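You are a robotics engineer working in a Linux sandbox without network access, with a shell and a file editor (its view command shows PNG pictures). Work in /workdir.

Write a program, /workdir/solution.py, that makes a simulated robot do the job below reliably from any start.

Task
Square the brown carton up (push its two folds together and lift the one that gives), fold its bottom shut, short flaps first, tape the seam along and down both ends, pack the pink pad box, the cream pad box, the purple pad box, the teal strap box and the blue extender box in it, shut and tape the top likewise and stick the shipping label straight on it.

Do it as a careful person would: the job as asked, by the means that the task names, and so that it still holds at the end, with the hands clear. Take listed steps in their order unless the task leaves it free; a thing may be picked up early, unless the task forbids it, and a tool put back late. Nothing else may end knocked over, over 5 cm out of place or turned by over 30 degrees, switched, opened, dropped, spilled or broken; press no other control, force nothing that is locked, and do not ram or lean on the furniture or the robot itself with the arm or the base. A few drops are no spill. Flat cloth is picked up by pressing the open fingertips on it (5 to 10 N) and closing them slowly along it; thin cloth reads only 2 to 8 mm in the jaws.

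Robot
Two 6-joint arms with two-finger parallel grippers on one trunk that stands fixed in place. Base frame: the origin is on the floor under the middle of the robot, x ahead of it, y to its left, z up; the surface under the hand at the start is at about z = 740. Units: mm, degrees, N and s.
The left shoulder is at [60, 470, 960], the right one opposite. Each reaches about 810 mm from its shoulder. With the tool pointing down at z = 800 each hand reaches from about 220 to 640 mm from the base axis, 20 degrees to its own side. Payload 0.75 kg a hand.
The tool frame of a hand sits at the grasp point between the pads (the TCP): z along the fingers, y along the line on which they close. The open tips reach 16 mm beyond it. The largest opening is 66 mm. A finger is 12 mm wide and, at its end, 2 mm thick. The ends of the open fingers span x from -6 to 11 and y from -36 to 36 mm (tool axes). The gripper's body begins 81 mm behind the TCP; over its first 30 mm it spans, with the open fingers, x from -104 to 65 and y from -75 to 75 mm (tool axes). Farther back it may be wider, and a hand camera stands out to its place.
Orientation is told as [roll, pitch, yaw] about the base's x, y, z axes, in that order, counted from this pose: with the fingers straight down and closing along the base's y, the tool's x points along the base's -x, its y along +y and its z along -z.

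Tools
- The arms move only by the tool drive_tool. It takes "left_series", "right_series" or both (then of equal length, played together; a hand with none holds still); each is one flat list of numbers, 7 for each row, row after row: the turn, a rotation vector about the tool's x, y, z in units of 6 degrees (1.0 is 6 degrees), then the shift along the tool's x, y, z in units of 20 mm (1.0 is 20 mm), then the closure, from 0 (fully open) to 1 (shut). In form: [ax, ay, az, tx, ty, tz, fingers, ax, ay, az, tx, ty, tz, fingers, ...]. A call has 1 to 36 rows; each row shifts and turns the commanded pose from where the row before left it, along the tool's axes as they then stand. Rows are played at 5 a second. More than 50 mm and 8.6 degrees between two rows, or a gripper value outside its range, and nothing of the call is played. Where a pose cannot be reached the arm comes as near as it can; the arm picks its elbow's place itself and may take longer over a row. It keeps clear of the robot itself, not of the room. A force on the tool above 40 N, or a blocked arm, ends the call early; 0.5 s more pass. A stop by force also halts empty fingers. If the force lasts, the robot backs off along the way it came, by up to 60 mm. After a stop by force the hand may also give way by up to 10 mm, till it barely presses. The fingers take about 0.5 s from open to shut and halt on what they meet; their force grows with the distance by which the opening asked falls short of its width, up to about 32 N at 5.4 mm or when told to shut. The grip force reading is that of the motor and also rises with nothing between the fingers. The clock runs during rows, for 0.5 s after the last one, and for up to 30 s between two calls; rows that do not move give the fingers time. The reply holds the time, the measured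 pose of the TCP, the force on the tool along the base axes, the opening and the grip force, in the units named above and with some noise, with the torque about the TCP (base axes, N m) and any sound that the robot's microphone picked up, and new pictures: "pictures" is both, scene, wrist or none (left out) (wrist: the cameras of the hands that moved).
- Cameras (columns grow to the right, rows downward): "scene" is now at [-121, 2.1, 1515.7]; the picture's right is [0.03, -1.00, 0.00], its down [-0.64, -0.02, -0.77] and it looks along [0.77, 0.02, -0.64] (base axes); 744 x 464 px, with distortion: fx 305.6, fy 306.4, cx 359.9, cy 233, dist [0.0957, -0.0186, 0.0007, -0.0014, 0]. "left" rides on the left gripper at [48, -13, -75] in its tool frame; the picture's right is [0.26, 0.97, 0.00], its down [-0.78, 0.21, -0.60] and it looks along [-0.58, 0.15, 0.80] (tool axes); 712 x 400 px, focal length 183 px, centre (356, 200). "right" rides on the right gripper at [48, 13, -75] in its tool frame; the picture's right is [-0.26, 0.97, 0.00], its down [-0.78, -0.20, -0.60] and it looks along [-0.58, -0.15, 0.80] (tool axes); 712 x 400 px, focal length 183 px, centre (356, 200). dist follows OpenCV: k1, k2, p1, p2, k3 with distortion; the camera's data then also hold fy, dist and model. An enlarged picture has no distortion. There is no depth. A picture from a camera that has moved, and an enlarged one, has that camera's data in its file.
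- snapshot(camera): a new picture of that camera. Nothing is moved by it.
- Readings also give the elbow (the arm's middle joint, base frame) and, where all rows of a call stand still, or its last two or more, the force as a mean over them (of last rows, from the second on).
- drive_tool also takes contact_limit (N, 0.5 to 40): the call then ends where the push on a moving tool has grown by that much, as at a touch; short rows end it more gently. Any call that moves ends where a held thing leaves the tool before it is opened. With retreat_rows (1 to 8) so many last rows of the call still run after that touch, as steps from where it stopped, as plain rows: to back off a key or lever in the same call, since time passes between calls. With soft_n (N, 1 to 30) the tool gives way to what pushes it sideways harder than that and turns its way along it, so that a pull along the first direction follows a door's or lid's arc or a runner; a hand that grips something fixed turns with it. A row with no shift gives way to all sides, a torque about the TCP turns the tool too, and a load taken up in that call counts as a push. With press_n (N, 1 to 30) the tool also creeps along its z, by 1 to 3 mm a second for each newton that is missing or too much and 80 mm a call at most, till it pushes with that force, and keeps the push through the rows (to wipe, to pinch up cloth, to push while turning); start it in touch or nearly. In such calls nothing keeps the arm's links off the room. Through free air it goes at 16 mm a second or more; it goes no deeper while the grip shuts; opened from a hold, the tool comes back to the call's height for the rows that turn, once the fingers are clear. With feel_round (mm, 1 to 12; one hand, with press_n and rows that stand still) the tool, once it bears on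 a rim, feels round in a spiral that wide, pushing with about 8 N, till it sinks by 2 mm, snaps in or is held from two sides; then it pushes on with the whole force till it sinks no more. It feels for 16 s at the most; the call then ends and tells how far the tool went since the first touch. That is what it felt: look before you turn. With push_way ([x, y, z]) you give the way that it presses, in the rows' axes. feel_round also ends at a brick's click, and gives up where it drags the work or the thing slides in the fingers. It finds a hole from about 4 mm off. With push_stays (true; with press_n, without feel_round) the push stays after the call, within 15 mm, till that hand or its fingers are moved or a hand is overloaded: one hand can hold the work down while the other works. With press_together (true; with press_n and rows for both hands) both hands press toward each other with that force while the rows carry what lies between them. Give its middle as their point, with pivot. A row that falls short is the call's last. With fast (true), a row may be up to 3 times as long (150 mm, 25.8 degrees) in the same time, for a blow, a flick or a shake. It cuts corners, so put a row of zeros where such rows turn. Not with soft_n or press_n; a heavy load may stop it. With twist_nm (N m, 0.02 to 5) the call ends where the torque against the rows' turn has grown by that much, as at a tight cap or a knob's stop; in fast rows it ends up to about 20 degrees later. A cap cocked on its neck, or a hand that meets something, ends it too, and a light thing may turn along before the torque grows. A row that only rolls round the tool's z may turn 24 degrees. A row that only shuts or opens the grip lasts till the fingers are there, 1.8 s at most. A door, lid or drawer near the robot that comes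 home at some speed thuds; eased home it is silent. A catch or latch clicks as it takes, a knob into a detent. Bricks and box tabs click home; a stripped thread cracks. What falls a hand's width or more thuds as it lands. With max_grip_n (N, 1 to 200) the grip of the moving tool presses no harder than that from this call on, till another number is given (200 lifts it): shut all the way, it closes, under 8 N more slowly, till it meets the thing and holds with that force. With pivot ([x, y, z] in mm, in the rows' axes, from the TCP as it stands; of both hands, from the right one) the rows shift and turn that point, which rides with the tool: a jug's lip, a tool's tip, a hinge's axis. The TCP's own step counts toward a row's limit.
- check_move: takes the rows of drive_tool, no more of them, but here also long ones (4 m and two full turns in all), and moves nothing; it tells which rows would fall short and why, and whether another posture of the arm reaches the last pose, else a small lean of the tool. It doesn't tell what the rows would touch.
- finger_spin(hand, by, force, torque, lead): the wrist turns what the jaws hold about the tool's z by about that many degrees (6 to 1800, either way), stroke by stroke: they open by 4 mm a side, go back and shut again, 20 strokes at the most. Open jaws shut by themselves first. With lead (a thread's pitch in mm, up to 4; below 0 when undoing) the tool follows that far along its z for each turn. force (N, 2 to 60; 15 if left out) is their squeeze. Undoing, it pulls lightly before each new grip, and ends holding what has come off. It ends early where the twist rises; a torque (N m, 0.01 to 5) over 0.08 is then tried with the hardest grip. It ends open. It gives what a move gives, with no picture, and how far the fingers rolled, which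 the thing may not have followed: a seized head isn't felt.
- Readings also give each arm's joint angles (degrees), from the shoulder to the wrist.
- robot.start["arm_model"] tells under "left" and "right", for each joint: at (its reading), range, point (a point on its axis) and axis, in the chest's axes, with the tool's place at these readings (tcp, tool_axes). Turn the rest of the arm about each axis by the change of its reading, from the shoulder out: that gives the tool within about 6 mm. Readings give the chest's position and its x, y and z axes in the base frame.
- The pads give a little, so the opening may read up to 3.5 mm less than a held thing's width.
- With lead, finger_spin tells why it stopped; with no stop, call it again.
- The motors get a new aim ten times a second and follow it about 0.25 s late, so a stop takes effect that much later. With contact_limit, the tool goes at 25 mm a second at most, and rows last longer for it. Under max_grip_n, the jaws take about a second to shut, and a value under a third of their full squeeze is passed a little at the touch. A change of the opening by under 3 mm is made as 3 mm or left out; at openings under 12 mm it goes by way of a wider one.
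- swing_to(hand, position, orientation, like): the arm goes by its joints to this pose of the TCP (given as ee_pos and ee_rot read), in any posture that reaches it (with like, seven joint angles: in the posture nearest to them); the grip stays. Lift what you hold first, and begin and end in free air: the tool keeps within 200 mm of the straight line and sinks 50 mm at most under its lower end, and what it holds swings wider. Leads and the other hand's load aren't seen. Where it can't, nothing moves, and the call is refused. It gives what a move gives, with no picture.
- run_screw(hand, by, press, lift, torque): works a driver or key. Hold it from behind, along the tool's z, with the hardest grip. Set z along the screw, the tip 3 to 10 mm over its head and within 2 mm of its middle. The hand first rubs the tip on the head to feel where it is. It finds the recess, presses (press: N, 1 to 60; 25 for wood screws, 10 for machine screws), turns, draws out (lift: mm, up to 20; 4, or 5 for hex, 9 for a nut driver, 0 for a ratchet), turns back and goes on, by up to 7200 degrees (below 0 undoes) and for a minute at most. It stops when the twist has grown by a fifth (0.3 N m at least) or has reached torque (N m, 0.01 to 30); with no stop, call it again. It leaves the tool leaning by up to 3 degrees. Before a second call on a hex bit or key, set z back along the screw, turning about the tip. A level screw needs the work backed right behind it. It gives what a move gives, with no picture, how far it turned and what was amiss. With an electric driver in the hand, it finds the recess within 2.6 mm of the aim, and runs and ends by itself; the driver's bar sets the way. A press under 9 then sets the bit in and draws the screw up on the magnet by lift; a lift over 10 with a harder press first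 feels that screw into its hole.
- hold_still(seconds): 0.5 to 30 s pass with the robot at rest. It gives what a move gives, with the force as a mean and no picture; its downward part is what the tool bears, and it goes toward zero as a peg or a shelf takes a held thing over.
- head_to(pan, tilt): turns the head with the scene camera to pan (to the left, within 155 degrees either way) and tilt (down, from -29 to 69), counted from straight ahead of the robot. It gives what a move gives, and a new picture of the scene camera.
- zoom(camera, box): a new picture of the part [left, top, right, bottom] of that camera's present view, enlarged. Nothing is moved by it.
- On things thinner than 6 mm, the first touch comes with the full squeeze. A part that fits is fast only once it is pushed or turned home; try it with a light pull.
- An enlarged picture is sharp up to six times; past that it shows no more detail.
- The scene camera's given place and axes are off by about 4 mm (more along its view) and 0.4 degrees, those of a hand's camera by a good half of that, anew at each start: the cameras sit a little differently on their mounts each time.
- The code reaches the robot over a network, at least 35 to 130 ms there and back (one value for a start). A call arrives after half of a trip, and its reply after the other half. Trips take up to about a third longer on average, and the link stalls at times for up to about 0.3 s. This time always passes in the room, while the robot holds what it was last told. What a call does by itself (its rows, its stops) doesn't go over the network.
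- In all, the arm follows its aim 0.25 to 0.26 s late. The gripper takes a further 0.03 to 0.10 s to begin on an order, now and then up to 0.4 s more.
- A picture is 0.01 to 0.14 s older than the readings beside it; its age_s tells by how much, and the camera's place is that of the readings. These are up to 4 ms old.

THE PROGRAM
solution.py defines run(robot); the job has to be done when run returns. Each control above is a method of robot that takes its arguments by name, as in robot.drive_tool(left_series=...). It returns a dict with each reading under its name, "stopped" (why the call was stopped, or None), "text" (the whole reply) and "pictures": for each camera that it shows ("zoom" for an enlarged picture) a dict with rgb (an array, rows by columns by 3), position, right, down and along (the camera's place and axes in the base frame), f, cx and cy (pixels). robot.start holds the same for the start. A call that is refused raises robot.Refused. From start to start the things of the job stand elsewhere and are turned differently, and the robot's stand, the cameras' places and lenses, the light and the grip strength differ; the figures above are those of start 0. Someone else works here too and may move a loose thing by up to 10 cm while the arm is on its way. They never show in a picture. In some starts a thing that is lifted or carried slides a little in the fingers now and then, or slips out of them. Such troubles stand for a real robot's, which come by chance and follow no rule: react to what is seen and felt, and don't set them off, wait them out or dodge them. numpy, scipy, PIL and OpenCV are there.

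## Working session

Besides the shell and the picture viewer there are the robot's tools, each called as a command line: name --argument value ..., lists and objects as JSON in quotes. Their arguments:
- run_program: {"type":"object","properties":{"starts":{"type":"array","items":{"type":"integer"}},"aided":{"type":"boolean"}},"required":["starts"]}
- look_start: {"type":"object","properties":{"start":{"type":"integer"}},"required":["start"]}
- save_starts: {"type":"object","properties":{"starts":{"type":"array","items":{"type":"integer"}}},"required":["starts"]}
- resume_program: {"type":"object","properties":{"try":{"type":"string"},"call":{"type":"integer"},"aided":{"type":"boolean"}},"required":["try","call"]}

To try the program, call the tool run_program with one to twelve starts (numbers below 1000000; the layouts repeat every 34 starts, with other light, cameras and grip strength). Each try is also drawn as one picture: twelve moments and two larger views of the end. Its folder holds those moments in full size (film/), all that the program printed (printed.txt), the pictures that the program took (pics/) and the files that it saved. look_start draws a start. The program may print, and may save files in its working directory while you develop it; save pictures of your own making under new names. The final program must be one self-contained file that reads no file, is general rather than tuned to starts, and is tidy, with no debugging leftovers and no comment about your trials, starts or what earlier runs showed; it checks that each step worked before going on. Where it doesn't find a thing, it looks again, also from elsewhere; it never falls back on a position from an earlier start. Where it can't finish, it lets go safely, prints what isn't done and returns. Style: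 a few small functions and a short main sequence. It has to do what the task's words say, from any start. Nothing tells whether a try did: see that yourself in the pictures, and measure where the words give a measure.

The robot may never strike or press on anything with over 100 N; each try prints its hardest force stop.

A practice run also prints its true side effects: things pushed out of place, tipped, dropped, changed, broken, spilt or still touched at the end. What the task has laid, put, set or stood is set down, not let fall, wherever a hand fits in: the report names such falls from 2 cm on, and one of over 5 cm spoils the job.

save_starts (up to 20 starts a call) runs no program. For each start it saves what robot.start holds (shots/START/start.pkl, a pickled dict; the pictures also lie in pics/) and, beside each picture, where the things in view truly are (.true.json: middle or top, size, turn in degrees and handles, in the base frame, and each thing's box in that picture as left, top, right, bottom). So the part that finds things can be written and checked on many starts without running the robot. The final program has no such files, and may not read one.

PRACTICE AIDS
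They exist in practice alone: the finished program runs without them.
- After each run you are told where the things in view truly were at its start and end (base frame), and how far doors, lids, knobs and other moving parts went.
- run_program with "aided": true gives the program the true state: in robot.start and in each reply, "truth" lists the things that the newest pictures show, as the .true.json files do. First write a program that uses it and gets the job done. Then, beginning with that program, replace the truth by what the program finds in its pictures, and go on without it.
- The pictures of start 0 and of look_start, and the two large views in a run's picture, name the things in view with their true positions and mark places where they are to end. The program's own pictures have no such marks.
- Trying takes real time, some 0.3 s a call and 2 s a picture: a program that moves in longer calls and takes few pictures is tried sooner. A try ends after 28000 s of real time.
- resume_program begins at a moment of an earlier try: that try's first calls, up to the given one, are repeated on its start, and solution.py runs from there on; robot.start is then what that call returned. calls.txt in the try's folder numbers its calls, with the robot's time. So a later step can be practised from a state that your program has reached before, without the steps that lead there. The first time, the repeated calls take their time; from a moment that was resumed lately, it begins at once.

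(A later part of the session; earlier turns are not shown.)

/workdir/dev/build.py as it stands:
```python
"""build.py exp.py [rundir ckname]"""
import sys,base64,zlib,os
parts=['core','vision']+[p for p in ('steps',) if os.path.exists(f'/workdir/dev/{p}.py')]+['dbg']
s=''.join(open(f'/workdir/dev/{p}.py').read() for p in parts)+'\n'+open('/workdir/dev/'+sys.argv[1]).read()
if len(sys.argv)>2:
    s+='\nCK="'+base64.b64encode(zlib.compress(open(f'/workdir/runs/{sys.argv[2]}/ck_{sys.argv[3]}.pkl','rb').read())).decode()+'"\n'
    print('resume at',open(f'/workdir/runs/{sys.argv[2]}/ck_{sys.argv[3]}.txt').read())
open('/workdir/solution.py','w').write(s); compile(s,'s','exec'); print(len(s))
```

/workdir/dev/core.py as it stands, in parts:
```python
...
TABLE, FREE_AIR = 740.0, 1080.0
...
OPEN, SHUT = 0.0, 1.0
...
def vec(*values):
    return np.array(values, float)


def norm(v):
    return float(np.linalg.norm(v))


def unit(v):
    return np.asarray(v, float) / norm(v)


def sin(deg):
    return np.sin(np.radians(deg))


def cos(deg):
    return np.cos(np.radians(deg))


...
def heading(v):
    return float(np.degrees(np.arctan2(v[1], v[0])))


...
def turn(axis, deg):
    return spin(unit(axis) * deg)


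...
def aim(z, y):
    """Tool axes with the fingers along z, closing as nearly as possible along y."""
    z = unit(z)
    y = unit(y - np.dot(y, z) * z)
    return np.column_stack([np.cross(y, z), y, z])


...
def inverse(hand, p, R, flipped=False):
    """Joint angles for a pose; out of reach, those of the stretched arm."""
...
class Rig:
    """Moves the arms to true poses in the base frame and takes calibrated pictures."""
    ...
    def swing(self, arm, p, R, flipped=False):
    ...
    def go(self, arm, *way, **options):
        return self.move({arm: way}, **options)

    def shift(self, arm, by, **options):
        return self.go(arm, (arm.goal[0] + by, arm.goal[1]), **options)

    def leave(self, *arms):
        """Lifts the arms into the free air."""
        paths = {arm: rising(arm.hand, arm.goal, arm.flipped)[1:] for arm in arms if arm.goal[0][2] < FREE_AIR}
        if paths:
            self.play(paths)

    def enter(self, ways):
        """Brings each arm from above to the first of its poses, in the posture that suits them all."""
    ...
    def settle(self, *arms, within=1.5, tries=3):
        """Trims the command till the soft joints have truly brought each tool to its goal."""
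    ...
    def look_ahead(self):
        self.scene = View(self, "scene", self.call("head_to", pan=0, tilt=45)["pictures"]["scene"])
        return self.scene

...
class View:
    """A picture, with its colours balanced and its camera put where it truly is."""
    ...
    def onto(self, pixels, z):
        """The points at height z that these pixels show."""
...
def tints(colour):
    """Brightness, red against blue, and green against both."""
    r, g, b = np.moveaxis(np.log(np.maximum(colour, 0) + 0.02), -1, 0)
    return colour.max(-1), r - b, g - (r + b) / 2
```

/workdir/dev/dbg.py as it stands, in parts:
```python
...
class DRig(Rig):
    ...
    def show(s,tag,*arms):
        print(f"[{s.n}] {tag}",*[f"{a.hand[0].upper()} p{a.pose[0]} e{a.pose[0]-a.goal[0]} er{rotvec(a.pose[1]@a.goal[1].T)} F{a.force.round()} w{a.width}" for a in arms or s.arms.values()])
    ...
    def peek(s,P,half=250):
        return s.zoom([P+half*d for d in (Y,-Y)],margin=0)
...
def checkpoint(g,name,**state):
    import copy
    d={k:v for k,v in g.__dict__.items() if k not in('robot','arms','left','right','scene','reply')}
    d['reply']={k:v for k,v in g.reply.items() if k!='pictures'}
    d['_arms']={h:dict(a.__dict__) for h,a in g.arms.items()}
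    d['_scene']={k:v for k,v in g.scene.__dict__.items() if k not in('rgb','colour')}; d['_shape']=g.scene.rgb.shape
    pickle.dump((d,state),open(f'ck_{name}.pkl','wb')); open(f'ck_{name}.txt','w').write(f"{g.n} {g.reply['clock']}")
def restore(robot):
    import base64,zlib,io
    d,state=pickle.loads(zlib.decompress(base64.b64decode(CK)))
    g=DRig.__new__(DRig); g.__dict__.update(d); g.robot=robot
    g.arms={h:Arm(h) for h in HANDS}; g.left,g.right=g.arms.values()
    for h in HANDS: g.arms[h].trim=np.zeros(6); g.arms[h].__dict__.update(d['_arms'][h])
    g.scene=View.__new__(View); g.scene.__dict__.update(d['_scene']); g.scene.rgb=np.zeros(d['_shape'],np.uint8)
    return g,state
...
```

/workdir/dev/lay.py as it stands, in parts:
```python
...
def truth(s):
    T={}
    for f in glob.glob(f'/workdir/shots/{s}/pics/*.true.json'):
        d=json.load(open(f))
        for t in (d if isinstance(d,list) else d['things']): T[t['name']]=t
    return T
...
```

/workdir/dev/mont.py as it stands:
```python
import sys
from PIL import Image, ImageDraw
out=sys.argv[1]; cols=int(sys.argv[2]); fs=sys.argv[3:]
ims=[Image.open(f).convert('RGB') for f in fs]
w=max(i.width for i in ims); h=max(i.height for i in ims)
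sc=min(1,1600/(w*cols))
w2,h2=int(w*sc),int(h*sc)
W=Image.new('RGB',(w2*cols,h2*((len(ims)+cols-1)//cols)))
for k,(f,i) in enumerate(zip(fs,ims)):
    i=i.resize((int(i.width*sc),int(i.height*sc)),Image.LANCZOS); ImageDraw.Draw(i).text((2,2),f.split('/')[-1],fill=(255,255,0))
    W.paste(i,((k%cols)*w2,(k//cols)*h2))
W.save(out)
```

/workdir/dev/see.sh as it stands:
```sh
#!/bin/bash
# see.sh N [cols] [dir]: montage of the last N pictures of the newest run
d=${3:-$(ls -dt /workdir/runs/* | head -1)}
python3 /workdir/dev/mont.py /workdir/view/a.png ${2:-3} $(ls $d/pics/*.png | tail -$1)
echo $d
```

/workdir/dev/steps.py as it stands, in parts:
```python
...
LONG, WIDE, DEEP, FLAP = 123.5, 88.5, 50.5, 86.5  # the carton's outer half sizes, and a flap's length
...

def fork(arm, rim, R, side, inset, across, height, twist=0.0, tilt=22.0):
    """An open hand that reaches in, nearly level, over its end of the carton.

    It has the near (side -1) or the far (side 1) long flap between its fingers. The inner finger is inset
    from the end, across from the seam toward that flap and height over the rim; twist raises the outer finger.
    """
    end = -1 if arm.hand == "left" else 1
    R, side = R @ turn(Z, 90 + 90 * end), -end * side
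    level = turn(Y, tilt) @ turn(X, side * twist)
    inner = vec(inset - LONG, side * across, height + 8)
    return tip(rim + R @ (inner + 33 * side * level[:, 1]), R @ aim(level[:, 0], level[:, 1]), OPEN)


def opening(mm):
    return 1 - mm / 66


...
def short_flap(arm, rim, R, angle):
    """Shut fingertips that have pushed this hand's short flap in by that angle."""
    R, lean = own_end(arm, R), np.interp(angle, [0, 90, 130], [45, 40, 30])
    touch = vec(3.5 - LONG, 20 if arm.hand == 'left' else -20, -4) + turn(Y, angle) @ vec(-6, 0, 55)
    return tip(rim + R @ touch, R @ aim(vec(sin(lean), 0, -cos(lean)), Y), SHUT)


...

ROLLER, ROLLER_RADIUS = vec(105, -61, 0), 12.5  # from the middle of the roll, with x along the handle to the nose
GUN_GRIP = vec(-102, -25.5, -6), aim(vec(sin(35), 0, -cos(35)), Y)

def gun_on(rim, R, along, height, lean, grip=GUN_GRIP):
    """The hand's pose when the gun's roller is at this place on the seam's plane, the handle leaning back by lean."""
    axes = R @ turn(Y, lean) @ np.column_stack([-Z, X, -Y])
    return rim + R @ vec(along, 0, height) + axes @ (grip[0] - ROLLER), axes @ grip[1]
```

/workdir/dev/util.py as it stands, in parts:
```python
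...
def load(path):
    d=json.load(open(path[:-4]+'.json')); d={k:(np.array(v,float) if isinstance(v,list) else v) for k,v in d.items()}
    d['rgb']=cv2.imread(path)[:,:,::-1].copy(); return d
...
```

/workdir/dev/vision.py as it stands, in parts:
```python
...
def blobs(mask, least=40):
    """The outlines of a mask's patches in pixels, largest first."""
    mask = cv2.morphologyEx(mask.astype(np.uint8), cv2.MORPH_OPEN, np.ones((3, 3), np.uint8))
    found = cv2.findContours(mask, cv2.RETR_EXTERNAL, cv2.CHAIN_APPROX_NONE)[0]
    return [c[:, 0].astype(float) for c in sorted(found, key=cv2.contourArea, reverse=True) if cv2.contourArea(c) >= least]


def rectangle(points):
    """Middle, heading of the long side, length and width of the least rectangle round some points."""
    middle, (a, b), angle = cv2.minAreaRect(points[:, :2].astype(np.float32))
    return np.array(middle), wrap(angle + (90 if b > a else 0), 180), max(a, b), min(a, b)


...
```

View /workdir/view/a.png

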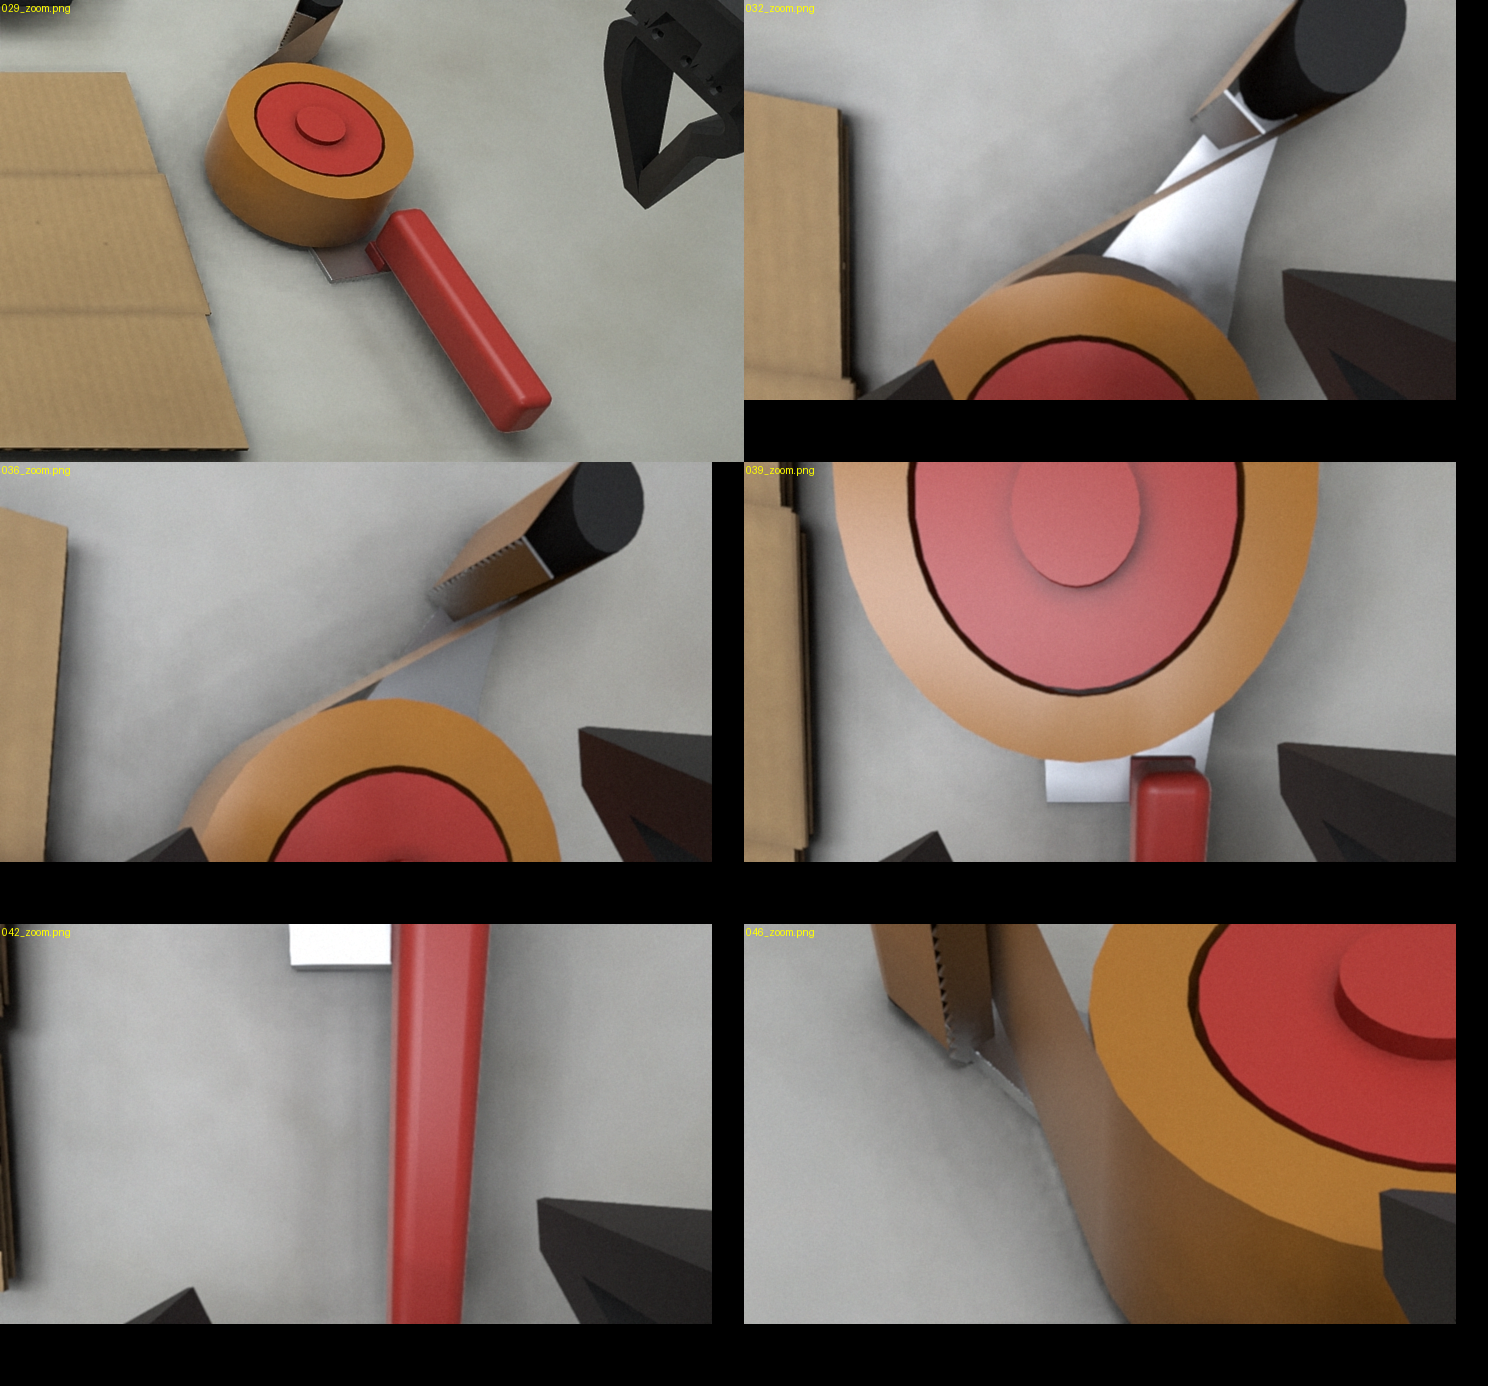

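View /workdir/view/b.png

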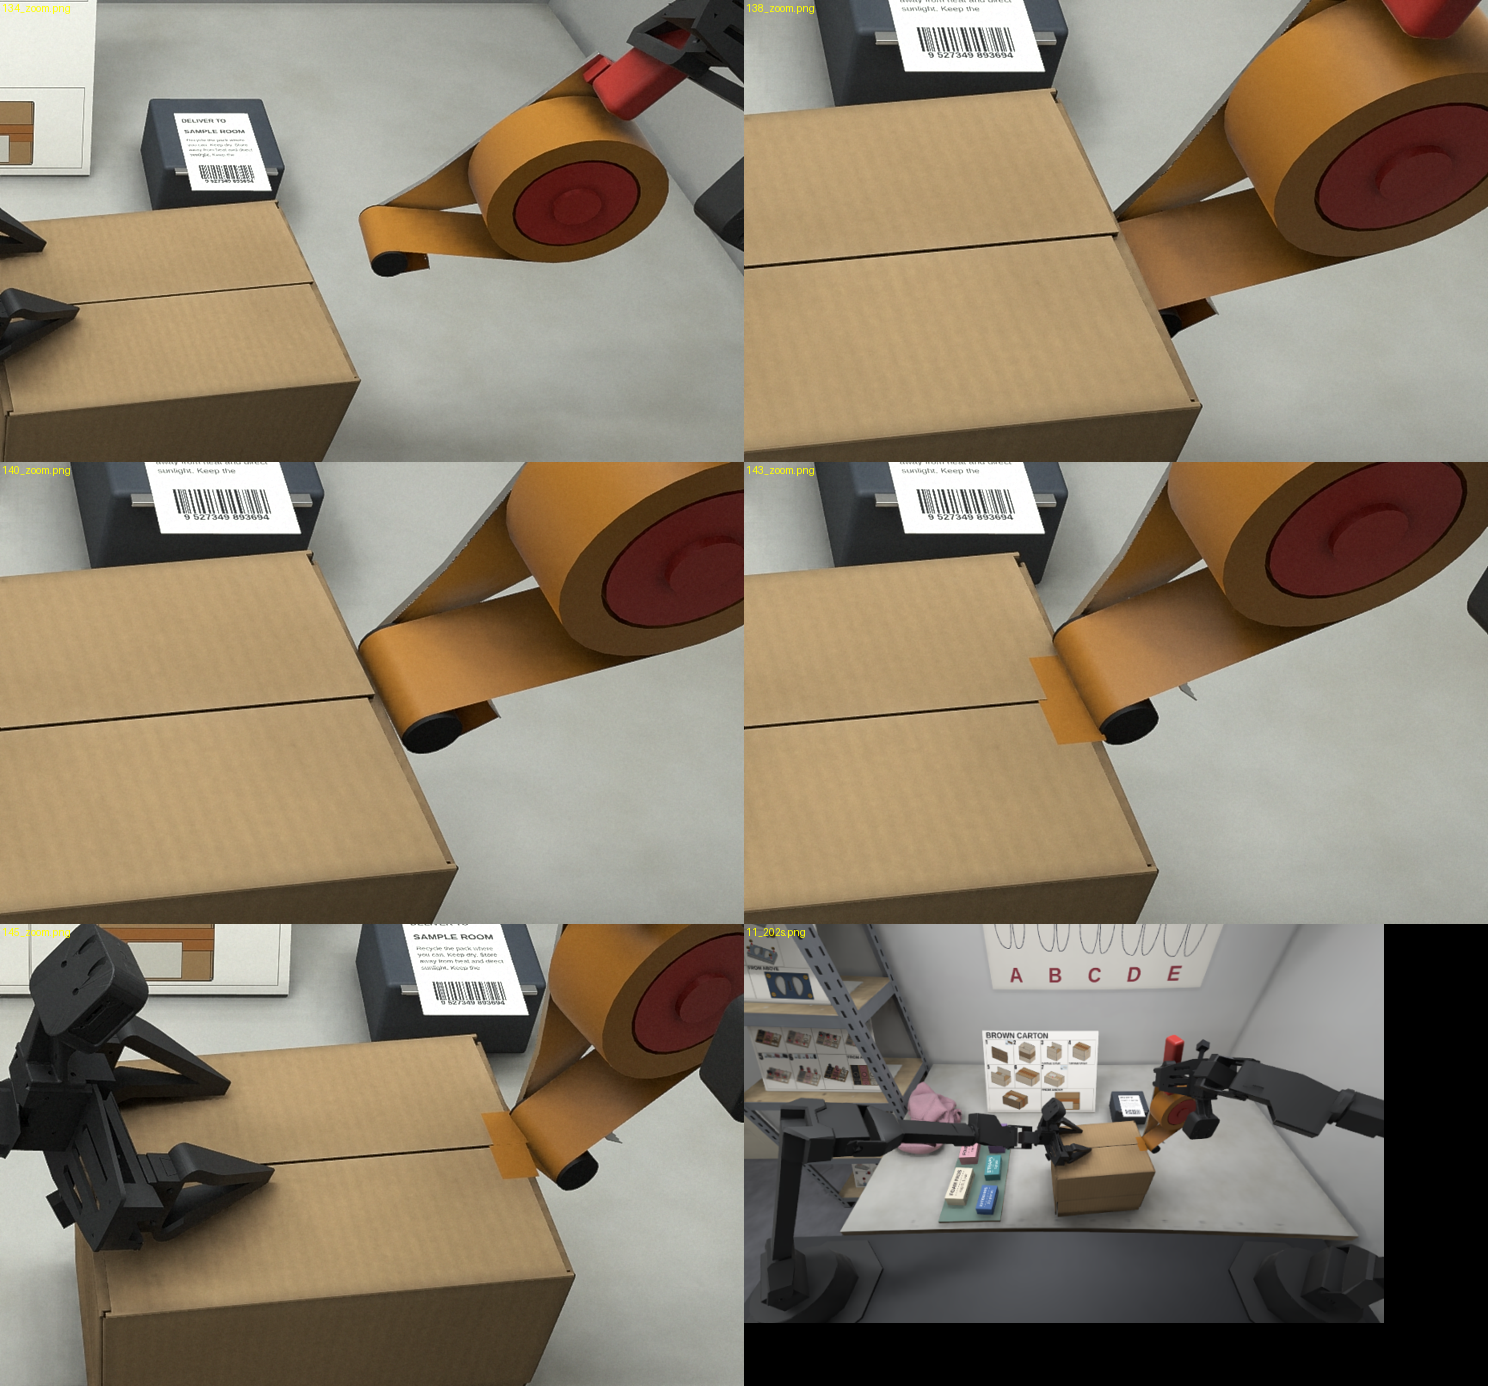

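View /workdir/view/sheet0.png

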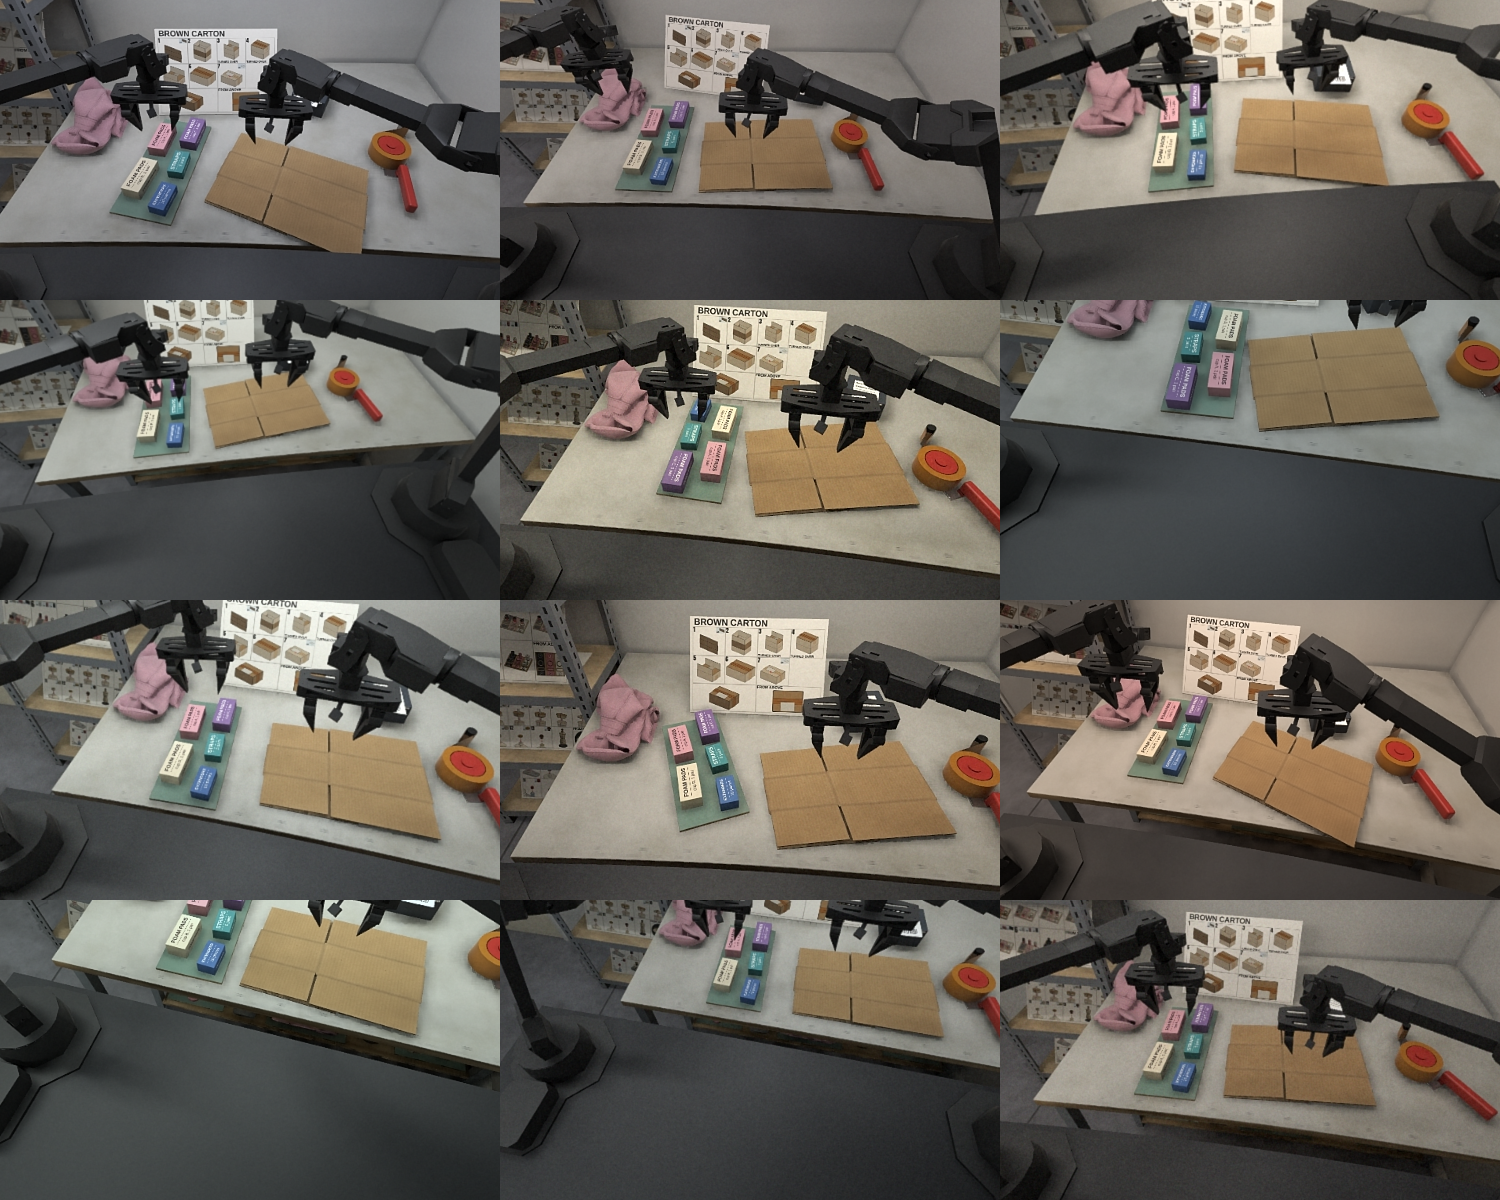

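```bash
cd /workdir
python3 - <<'E'
import json,glob,numpy as np
L=json.load(open('dev/layouts.json')); print(type(L), list(L.items())[:1] if isinstance(L,dict) else L[:1])
for s in range(34):
    T={}
    for f in glob.glob(f'shots/{s}/**/*.true.json',recursive=True):
        d=json.load(open(f)); d=d if isinstance(d,list) else d.get('things',d)
        for t in d: T[t['name']]=t
    g=T.get('red tape gun'); l=T.get('shipping label'); b=T.get('goods board')
    print(s, 'gun',g and (g['centre'][:2],g['yaw'],g['handles'][0][:2]), 'label',l and (l['centre'][:2],l['yaw']),'board',b and (b['centre'][:2],b['yaw']))
E
cat runs/036_start6/calls.txt | tail -8 | cut -c1-200; ls -la --time-style=full-iso runs/036_start6 | head -8
```

```text
<class 'dict'> [('0', {'C': [389.7821641979125, -128.66774899500393], 'yaw': -111.0, 'T': {'pink pad box': {'name': 'pink pad box', 'centre': [533.0, 262.0, 767.0], 'size': [105.0, 52.0, 38.0], 'yaw': -9.0, 'tilt': 0, 'foot_top_z': [748.0, 786.0], 'box': [337, 168, 382, 222]}, 'cream pad box': {'name': 'cream pad box', 'centre': [391.0, 290.0, 767.0], 'size': [105.0, 52.0, 38.0], 'yaw': -14.0, 'tilt': 0, 'foot_top_z': [748.0, 786.0], 'box': [368, 95, 434, 170]}, 'purple pad box': {'name': 'purple pad box', 'centre': [560.0, 169.0, 767.0], 'size': [105.0, 52.0, 38.0], 'yaw': -11.0, 'tilt': 0, 'foot_top_z': [748.0, 786.0], 'box': [292, 168, 334, 223]}, 'teal strap box': {'name': 'teal strap box', 'centre': [440.0, 193.0, 764.0], 'size': [75.0, 45.0, 32.0], 'yaw': -8.0, 'tilt': 0, 'foot_top_z': [748.0, 780.0], 'box': [317, 118, 356, 171]}, 'blue extender box': {'name': 'blue extender box', 'centre': [330.0, 214.0, 764.0], 'size': [75.0, 45.0, 32.0], 'yaw': -15.0, 'tilt': 0, 'foot_top_z': [748.0, 780.0], 'box': [341, 39, 397, 114]}, 'shipping label':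 {'name': 'shipping label', 'centre': [717.0, -228.0, 815.0], 'size': [76.0, 114.0, 0.0], 'yaw': -115.0, 'tilt': 0, 'foot_top_z': [814.0, 816.0]}, 'goods board': {'name': 'goods board', 'centre': [456.0, 233.0, 744.0], 'size': [170.0, 350.0, 8.0], 'yaw': -101.0, 'tilt': 0, 'foot_top_z': [740.0, 748.0], 'box': [288, 17, 453, 227]}}})]
0 gun None label ([717.0, -228.0], -115.0) board ([456.0, 233.0], -101.0)
1 gun None label ([678.0, -259.0], -103.0) board ([439.0, 293.0], -92.0)
2 gun None label ([582.0, -370.0], -97.0) board ([423.0, 127.0], -90.0)
3 gun None label ([682.0, -334.0], -95.0) board ([495.0, 180.0], -90.0)
4 gun None label ([688.0, -292.0], -105.0) board ([491.0, 181.0], 86.0)
5 gun None label ([717.0, -289.0], -70.0) board ([465.0, 165.0], 91.0)
6 gun None label ([654.0, -275.0], -90.0) board ([423.0, 240.0], -89.0)
7 gun None label ([661.0, -323.0], -85.0) board ([487.0, 150.0], -70.0)
8 gun None label ([662.0, -172.0], -84.0) board ([538.0, 338.0], -91.0)
9 gun None label ([685.0, -223.0], -94.0) board ([495.0, 280.0], -90.0)
10 gun None label ([704.0, -375.0], -90.0) board ([495.0, 130.0], -90.0)
11 gun None label ([680.0, -203.0], -104.0) board ([495.0, 280.0], -90.0)
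12 gun None label ([685.0, -276.0], -90.0) board ([486.0, 204.0], -70.0)
13 gun None label ([686.0, -273.0], -72.0) board ([446.0, 237.0], -86.0)
14 gun None label ([693.0, -231.0], -97.0) board ([445.0, 280.0], -90.0)
15 gun None label ([708.0, -387.0], -114.0) board ([435.0, 109.0], 90.0)
16 gun None label ([607.0, -150.0], -128.0) board ([434.0, 317.0], 85.0)
17 gun None label ([697.0, -250.0], -93.0) board ([428.0, 243.0], -74.0)
18 gun None label ([665.0, -313.0], -98.0) board None
19 gun None label ([729.0, -234.0], -53.0) board ([459.0, 263.0], 92.0)
20 gun None label ([716.0, -280.0], -95.0) board ([447.0, 199.0], -84.0)
21 gun None label ([702.0, -352.0], -114.0) board ([459.0, 63.0], 85.0)
22 gun None label ([718.0, -292.0], -82.0) board ([445.0, 230.0], -90.0)
23 gun ([487.0, -432.0], 3.0, [395.0, -455.0]) label ([727.0, -264.0], -102.0) board None
24 gun None label ([644.0, -183.0], -69.0) board ([450.0, 313.0], 81.0)
25 gun None label ([719.0, -289.0], -87.0) board ([445.0, 230.0], -90.0)
26 gun None label ([672.0, -327.0], -71.0) board None
27 gun None label ([685.0, -367.0], -98.0) board ([490.0, 113.0], -94.0)
28 gun None label ([654.0, -175.0], -90.0) board ([445.0, 330.0], -90.0)
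29 gun None label ([683.0, -275.0], -98.0) board ([443.0, 211.0], -89.0)
30 gun None label ([714.0, -300.0], -65.0) board ([447.0, 237.0], -87.0)
31 gun None label ([695.0, -305.0], -86.0) board ([445.0, 230.0], -90.0)
32 gun None label ([698.0, -383.0], -75.0) board None
33 gun None label ([704.0, -325.0], -90.0) board ([526.0, 131.0], 102.0)
105 193.2 s drive_tool
106 193.2 s zoom
107 195.4 s drive_tool
108 195.5 s zoom
109 199.1 s drive_tool
110 199.2 s zoom
111 201.6 s drive_tool
112 201.7 s zoom
total 1476
drwxr-xr-x  4 agent agent    4096 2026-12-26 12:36:34.061876325 +0000 .
drwxr-xr-x 39 agent agent    4096 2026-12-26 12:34:23.869882172 +0000 ..
-rw-r--r--  1 agent agent    2211 1970-01-01 00:00:00.000000000 +0000 calls.txt
-rw-r--r--  1 agent agent   13391 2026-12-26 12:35:53.405454892 +0000 ck_gun.pkl
-rw-r--r--  1 agent agent       9 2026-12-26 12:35:53.405650865 +0000 ck_gun.txt
-rw-r--r--  1 agent agent   13369 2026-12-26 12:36:12.369260226 +0000 ck_mid.pkl
-rw-r--r--  1 agent agent       9 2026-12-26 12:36:12.369546084 +0000 ck_mid.txt
```

```bash
cd /workdir && cat > dev/off.py <<'E'
"""offline helpers: exec(open('/workdir/dev/off.py').read())"""
import os,pickle,json,glob
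for p in ('core','vision','steps'): exec(open(f'/workdir/dev/{p}.py').read())
np.set_printoptions(precision=1,suppress=True,linewidth=200)
class Fake:
    def __init__(s,n): s.start=pickle.load(open(f'/workdir/shots/{n}/start.pkl','rb'))
def startview(n,cam='scene'):
    r=Fake(n); g=Rig(r); return g,View(g,cam,r.start['pictures'][cam])
LAY=json.load(open('/workdir/dev/layouts.json'))
E
cat > /tmp/t.py <<'E'
exec(open('/workdir/dev/off.py').read())
out={}
for s in range(34):
    g,v=startview(s); light,warm,green=tints(v.colour)
    red=(warm>0.7)&(green<-0.25)&(light>0.25)
    bs=[(v.onto(b,780),b) for b in blobs(red,25)]
    bs=[(rectangle(p),b) for p,b in bs if p[:,1].mean()<-250 and p[:,0].mean()<700]
    info=[(r[0].round(),round(r[1]),round(r[2]),round(r[3])) for r,b in bs]
    try:
        h=max(bs,key=lambda t:t[0][2]/t[0][3]); c=min(bs[:3],key=lambda t:t[0][2]/t[0][3])
        O=v.onto(c[1],795).mean(0); H=v.onto(h[1],772).mean(0); yaw=heading(O-H)-11.8
        C=np.array(LAY[str(s)]['C']); u=turn(Z,LAY[str(s)]['yaw'])[:2,0]
        out[s]=[O[0],O[1],yaw]; print(s,O[:2].round(),round(yaw),round(norm((O-H)[:2])),'u',round((O[:2]-C)@u),'C',C.round(),LAY[str(s)]['yaw'])
    except Exception as e: print(s,info,e)
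json.dump(out,open('/workdir/dev/guns.json','w'))
E
python3 /tmp/t.py
```

```text
0 [ 510. -435.] -11 125 u 243 C [ 390. -129.] -111.0
1 [ 458. -352.] 3 124 u 294 C [410. -60.] -87.0
2 [ 407. -598.] 3 128 u 351 C [ 384. -237.] -100.0
3 [ 553. -484.] 8 126 u 321 C [ 484. -170.] -83.0
4 [ 462. -444.] 23 126 u 285 C [ 460. -153.] -79.0
5 [ 510. -469.] 25 126 u 323 C [ 446. -153.] -77.0
6 [ 481. -447.] 9 129 u 297 C [ 420. -150.] -90.0
7 [ 479. -543.] -3 128 u 314 C [ 431. -233.] -81.0
8 [ 533. -358.] 17 126 u 255 C [454. -61.] -109.0
9 [ 559. -418.] 12 128 u 352 C [450. -58.] -94.0
10 [ 535. -540.] 9 127 u 290 C [ 470. -250.] -90.0
11 [ 521. -419.] 32 127 u 347 C [489. -73.] -86.0
12 [ 496. -484.] 2 130 u 333 C [ 422. -158.] -81.0
13 [ 475. -456.] -7 127 u 282 C [ 442. -172.] -93.0
14 [ 463. -374.] 27 128 u 300 C [416. -77.] -76.0
15 [ 493. -578.] 6 125 u 279 C [ 449. -295.] -94.0
16 [ 452. -378.] 2 129 u 373 C [380. -12.] -81.0
17 [ 464. -399.] 8 127 u 273 C [ 424. -128.] -77.0
18 [ 469. -466.] 11 126 u 297 C [ 378. -143.] -102.0
19 [ 540. -422.] 14 126 u 326 C [490. -96.] -90.0
20 [ 502. -492.] 0 126 u 346 C [ 499. -138.] -77.0
21 [ 475. -523.] 19 125 u 258 C [ 448. -266.] -81.0
22 [ 487. -413.] 5 125 u 290 C [ 475. -116.] -76.0
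23 [ 523. -416.] 3 127 u 241 C [ 442. -130.] -110.0
24 [ 446. -366.] 6 125 u 287 C [405. -81.] -87.0
25 [ 444. -369.] 10 128 u 261 C [ 418. -109.] -81.0
26 [ 522. -507.] 7 126 u 276 C [ 432. -239.] -84.0
27 [ 554. -568.] -3 125 u 330 C [ 455. -215.] -100.0
28 [ 461. -343.] 10 124 u 293 C [420. -50.] -90.0
29 [ 492. -468.] 0 127 u 299 C [ 478. -169.] -87.0
30 [ 473. -470.] 7 124 u 290 C [ 402. -172.] -95.0
31 [ 500. -364.] -2 126 u 273 C [434. -98.] -83.0
32 [ 493. -538.] 7 126 u 237 C [ 398. -236.] -114.0
33 [ 528. -482.] 10 126 u 282 C [ 470. -200.] -90.0
```

```bash
cd /workdir && cat > /tmp/t.py <<'E'
exec(open('/workdir/dev/off.py').read())
G=json.load(open('/workdir/dev/guns.json'))
for L in (25,35,45,55):
    grip=vec(-88,-25.5,-4), aim(vec(sin(L),0,-cos(L)),Y)
    print('L',L)
    qs=[]
    for s,(x,y,yaw) in G.items():
        A=turn(Z,yaw); qs.append(inverse('right',vec(x,y,769)+A@grip[0],A@grip[1],True))
    qs=np.array(qs); print(' pick min',qs.min(0),'max',qs.max(0))
    for W,yaw in (((400,-150),-75),((400,-90),-80),((400,-220),-75)):
      for z in (931,850):
        rim=vec(*W,z); R=turn(Z,yaw)
        print('  ',W,z,*[inverse('right',*gun_on(rim,R,*p,grip),False)[2:].round().astype(int) for p in ((LONG+15,-40,10),(0,12,10),(-LONG,12,5),(-LONG-46,-55,0),(-LONG-15,-70,-35))])
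E
python3 /tmp/t.py
```

```text
L 25
 pick min [ -42.7   15.3  122.9 -136.2  -19.9 -112.8] max [ 20.1  26.  148.  113.9  -0.5 123.7]
   (400, -150) 931 [131  45   6 144] [ 116  -57   28 -104] [ 96 -64  49 -96] [ 90 -70  54 -89] [  55  -71   78 -125]
   (400, -150) 850 [140 163  15  25] [128 -90  23 -67] [107 -77  44 -77] [ 98 -81  50 -72] [  62  -74   74 -113]
   (400, -90) 931 [129 -73  17 -89] [107 -65  42 -91] [ 77 -63  59 -97] [ 66 -65  63 -95] [  12  -69   89 -142]
   (400, -90) 850 [ 139 -128   21  -31] [117 -83  37 -68] [ 88 -71  53 -81] [ 75 -72  59 -81] [  12  -69   86 -135]
   (400, -220) 931 [132  73  21 109] [ 124  -38   20 -127] [109 -64  44 -97] [107 -74  49 -85] [  81  -74   73 -114]
   (400, -220) 850 [142 121  24  58] [136 -96  12 -67] [120 -81  39 -74] [114 -87  47 -65] [  87  -78   70 -102]
L 35
 pick min [-48.4  18.3 129.  -87.1 -28.9 -17.5] max [ 22.5  26.5 153.7  37.5 -13.4  46.2]
   (400, -150) 931 [123  19  21 170] [ 109  -31   35 -130] [  88  -46   53 -112] [  84  -54   56 -104] [  36  -62   88 -137]
   (400, -150) 850 [134  69   7 119] [ 121  -49   23 -109] [101 -57  44 -97] [ 93 -63  49 -89] [  49  -63   81 -124]
   (400, -90) 931 [ 122  -29   23 -133] [ 100  -44   45 -111] [  69  -48   63 -110] [  58  -51   67 -107] [  12  -63   97 -144]
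   (400, -90) 850 [133 -74  11 -86] [112 -58  35 -92] [ 83 -55  54 -96] [ 70 -57  59 -95] [  12  -62   94 -137]
   (400, -220) 931 [124  43  30 138] [ 116  -14   31 -151] [ 102  -44   48 -116] [ 100  -56   50 -102] [  71  -63   80 -124]
   (400, -220) 850 [135  77  21 102] [ 129  -27   16 -137] [114 -57  38 -98] [110 -68  43 -84] [  78  -66   74 -112]
L 45
 pick min [-54.2  25.  132.2 -68.8 -48.   -5.4] max [ 25.2  29.5 157.8  28.4 -29.4  24.3]
   (400, -150) 931 [115  15  36 173] [ 101  -15   46 -145] [  80  -32   61 -125] [  75  -39   62 -116] [  12  -56  102 -148]
   (400, -150) 850 [127  25  20 161] [ 114  -21   31 -137] [  94  -38   48 -114] [  87  -46   51 -105] [  26  -55   94 -136]
   (400, -90) 931 [ 115  -10   35 -153] [  92  -27   52 -126] [  59  -35   71 -120] [  46  -39   75 -118] [  12  -57  104 -144]
   (400, -90) 850 [ 126  -17   19 -144] [ 106  -35   39 -115] [  76  -40   58 -110] [  62  -43   63 -107] [  12  -56  101 -139]
   (400, -220) 931 [116  29  42 152] [ 108   -4   45 -161] [  94  -29   56 -129] [  93  -40   56 -116] [  58  -55   89 -132]
   (400, -220) 850 [128  44  28 135] [ 122   -5   29 -159] [ 107  -37   43 -118] [ 103  -48   45 -103] [  68  -56   81 -121]
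L 55
 pick min [-59.9  32.8 133.9 -62.9 -70.3  -4.3] max [ 28.1  35.6 159.8  26.6 -46.4  12.6]
   (400, -150) 931 [107  13  50 175] [  92   -6   59 -153] [  70  -21   71 -134] [  66  -28   71 -126] [  12  -51  110 -149]
   (400, -150) 850 [119  17  35 169] [ 107   -7   43 -151] [  86  -24   57 -127] [  79  -31   58 -118] [  12  -49  105 -143]
   (400, -90) 931 [ 107   -1   48 -161] [  84  -15   62 -137] [  46  -24   82 -129] [  27  -29   89 -127] [  12  -51  112 -144]
   (400, -90) 850 [ 119   -2   32 -160] [  98  -18   48 -131] [  67  -27   66 -121] [  52  -31   71 -117] [  12  -49  108 -139]
   (400, -220) 931 [108  22  54 159] [  99    2   58 -166] [  85  -18   66 -139] [  84  -27   64 -127] [  40  -48  101 -140]
   (400, -220) 850 [120  28  39 150] [ 114    2   43 -167] [ 100  -21   51 -133] [  96  -32   51 -119] [  55  -47   90 -129]
```

```bash
cd /workdir && python3 - <<'E'
import re
s=open('dev/steps.py').read()
s=s.replace("20 if arm.hand == 'left' else -20","0")
s=s.replace("ROLLER, ROLLER_RADIUS = vec(105, -61, 0)","ROLLER, ROLLER_RADIUS = vec(104, -58.5, 0)")
s=s.replace("GUN_GRIP = vec(-102, -25.5, -6), aim(vec(sin(35), 0, -cos(35)), Y)","GUN_GRIP = vec(-88, -25.5, -7), aim(vec(sin(45), 0, -cos(45)), Y)")
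s=s[:s.index("def fork(")]+s[s.index("def opening("):]
open('dev/steps.py','w').write(s)
open('dev/dbg.py','a').write('''
def gunlog(g,t,rim,R):
    A=g.right; T=g.truth['red tape gun']; p,Q=A.pose; ax=Q@GUN_GRIP[1].T
    c,h=np.array(T['centre']),np.array(T['handles'][0]); d=unit(c-h); n=unit(ax[:,2]-d*(d@ax[:,2])); a=turn(n,-10.6)@d; b=np.cross(n,a)
    roll=R.T@(c+141*a-50*b-rim); mine=R.T@(p+ax@(ROLLER-GUN_GRIP[0])-rim); la=R.T@a
    C=g.truth['brown carton']
    print(f"[{g.n}]",t,'true',roll,f"lean {np.degrees(np.arctan2(-la[0],-la[2])):.0f}",'mine',mine,'F',A.force,'T',g.reply['right_torque'],'w',A.width,'C',C['centre'][:2],C['yaw'],'' if 'red tape gun' in g.seen else 'OLD')
''')
E
cat > dev/e18.py <<'E'
def run(robot):
    t0=time.time()
    g,st=restore(robot); L,Rt=g.left,g.right
    rim=vec(369,-151,TABLE+137+54); R=turn(Z,-83)
    A=turn(Z,10); O=vec(444,-455,769)+A@vec(37,7,0)
    pick=(O+A@GUN_GRIP[0],A@GUN_GRIP[1],OPEN)
    G=lambda *p: gun_on(rim,R,*p)
    log=lambda t: gunlog(g,t,rim,R)
    way=[(pick[0]+60*Z,pick[1],OPEN),pick]
    g.enter({Rt:way}); g.look_ahead(); g.go(Rt,pick,step=15); g.settle(Rt); g.show('at',Rt)
    g.grip(Rt,SHUT); log('shut')
    g.shift(Rt,40*Z,step=10); g.leave(Rt); log('up')
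    g.swing(Rt,*G(LONG+40,110,-15),False); log('swung'); print(Rt.joints); g.peek(rim+150*R[:,0]+150*Z,300)
    checkpoint(g,'gun',rim=rim,R=R)
    g.go(Rt,G(80,40,0),step=20); g.settle(Rt); log('over'); g.peek(rim+70*R[:,0],130)
    for h in (20,15,10,5,0,-5):
        g.go(Rt,G(80,h,0),step=5); log(f'h{h}')
        if h in (5,-5): g.peek(rim+70*R[:,0],130)
    g.go(Rt,G(20,-5,0),step=6); log('drawn'); g.peek(rim+70*R[:,0],130)
    checkpoint(g,'drawn',rim=rim,R=R)
    g.go(Rt,G(20,15,0),G(0,45,0),step=6); log('lifted'); g.peek(rim+70*R[:,0],130)
    print(time.time()-t0)
E
python3 dev/build.py e18.py 035_start6 held
```

```text
resume at 89 167.5
37533
```

resume_program --try "035_start6" --call 89 --aided true

```text
start 6: the program crashed; ended at 183 s after 8 calls; force stops 1, the hardest at 40 N; side effects: order carton back bottom is still touched; order carton front bottom is still touched; order gun is still touched; picture: runs/037_start6/film.png
truly, at the start (base frame, mm): brown carton middle [420.0, -65.0, 742.0], turned -90.0 degrees; pink pad box middle [493.0, 284.0, 767.0], turned 3.0 degrees; brown carton inside top [375.0, -65.0, 828.0], turned -90.0 degrees; cream pad box middle [348.0, 282.0, 767.0], turned -2.0 degrees; purple pad box middle [538.0, 198.0, 767.0], turned 1.0 degrees; teal strap box middle [415.0, 197.0, 764.0], turned 4.0 degrees; blue extender box middle [303.0, 196.0, 764.0], turned -3.0 degrees; shipping label middle [654.0, -275.0, 815.0], turned -90.0 degrees; goods board middle [423.0, 240.0, 744.0], turned -89.0 degrees; brown carton left bottom flap middle [330.0, -30.0, 749.0], turned to 0.0 degrees (shut 90.0, open 0.0); brown carton front bottom flap middle [326.0, -65.0, 742.0], turned to 0.0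 degrees (shut 90.0, open 0.0); brown carton left wall middle [420.0, -30.0, 749.0], turned to 2.0 degrees (shut 90.0, open 0.0); brown carton back bottom flap middle [326.0, -235.0, 752.0], turned to 0.0 degrees (shut 90.0, open 0.0); brown carton back wall middle [420.0, -235.0, 752.0], turned to 178.0 degrees (shut 90.0, open 0.0); brown carton left top flap middle [510.0, -30.0, 749.0], turned to 0.0 degrees (shut 90.0, open 0.0); brown carton front top flap middle [514.0, -65.0, 742.0], turned to 0.0 degrees (shut 90.0, open 0.0)
truly, at the end (base frame, mm): brown carton middle [279.0, -161.0, 876.0], turned -83.0 degrees; pink pad box middle [493.0, 284.0, 767.0], turned 3.0 degrees; brown carton inside top [365.0, -151.0, 921.0], turned -83.0 degrees; cream pad box middle [348.0, 282.0, 767.0], turned -2.0 degrees; purple pad box middle [538.0, 198.0, 767.0], turned 1.0 degrees; teal strap box middle [415.0, 197.0, 764.0], turned 4.0 degrees; blue extender box middle [303.0, 196.0, 764.0], turned -3.0 degrees; shipping label middle [654.0, -275.0, 815.0], turned -90.0 degrees; brown carton left bottom flap middle [355.0, -75.0, 924.0], turned to 89.6 degrees (shut 90.0, open 0.0); red tape gun middle [339.0, -444.0, 1122.0], turned 26.0 degrees; brown carton left wall middle [351.0, -32.0, 876.0], turned to 88.6 degrees (shut 90.0, open 0.0); brown carton back bottom flap middle [410.0, -149.0, 934.0], turned to 80.7 degrees (shut 90.0, open 0.0); brown carton front bottom flap middle [322.0, -156.0, 930.0], turned to 85.7 degrees (shut 90.0, open 0.0); brown carton back wall middle [452.0, -144.0, 876.0], turned to 91.4 degrees (shut 90.0, open 0.0); brown carton right bottom flap middle [376.0, -231.0, 924.0], turned to 89.4 degrees (shut 90.0, open 0.0);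 brown carton left top flap middle [351.0, -32.0, 787.0], turned to -0.0 degrees (shut 90.0, open 0.0)
truly, parts that move: brown carton left bottom flap turns from 90 (shut) to 0 (open) degrees: 0 at the start, 0 to 89.7 on the way, 89.6 at the end; brown carton front bottom flap turns from 90 (shut) to 0 (open) degrees: 0 at the start, 0 to 90 on the way, 85.7 at the end; brown carton left wall turns from 90 (shut) to 0 (open) degrees: 2 at the start, 2 to 88.6 on the way, 88.6 at the end; brown carton back bottom flap turns from 90 (shut) to 0 (open) degrees: 0 at the start, 0 to 89.9 on the way, 80.7 at the end; brown carton back wall turns from 90 (shut) to 0 (open) degrees: 178 at the start, 91.4 to 178 on the way, 91.4 at the end; brown carton left top flap turns from 90 (shut) to 0 (open) degrees: 0 at the start, 0 to 0 on the way, -0 at the end; brown carton front top flap turns from 90 (shut) to 0 (open) degrees: 0 at the start, 0 to 2 on the way, 2 at the end; brown carton right bottom flap turns from 90 (shut) to 0 (open) degrees: 89.7 at the start, 89.4 to 89.7 on the way, 89.4 at the end
  ! 93 ['stopped in row 4 (right hand): the force on the tool passed its limit at 40 N (the readings are from after the stop); the commanded pose is now the measured one']
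[93] at R p[ 401.4 -482.6  768. ] e[0. 0. 0.] er[0. 0. 0.] F[-2. -1. -0.] w66.0
[94] shut true [ 352.5  178.2 -143.8] lean 154 mine [ 355.8  185.5 -152.4] F [-5.9 -0.5  0.7] T [0.15, -0.01, -0.06] w 21.6 C [279.0, -161.0] -83.0 
[96] up true [309.8   8.2 319.3] lean 167 mine [315.   19.2 318.4] F [11.4 -2.  -5.4] T [-0.12, -0.15, 0.07] w 21.6 C [279.0, -161.0] -83.0 
Traceback (most recent call last):
  File "solution.py", line 651, in run
    g.swing(Rt,*G(LONG+40,110,-15),False); log('swung'); print(Rt.joints); g.peek(rim+150*R[:,0]+150*Z,300)
    ~~~~~~~^^^^^^^^^^^^^^^^^^^^^^^^^^^^^^
  File "solution.py", line 192, in swing
    reply = self.call("swing_to", hand=arm.hand, position=p.tolist(), orientation=angles.tolist(), like=like.tolist())
  File "solution.py", line 598, in call
    r=super().call(name,**kw); s.n+=1; s.note(r)
  File "solution.py", line 181, in call
    reply = getattr(self.robot, name)(**args)
Refused: it found no way there; nothing moved
```

```bash
cd /workdir && dev/see.sh 6 3
```

```text
/workdir/runs/037_start6
```

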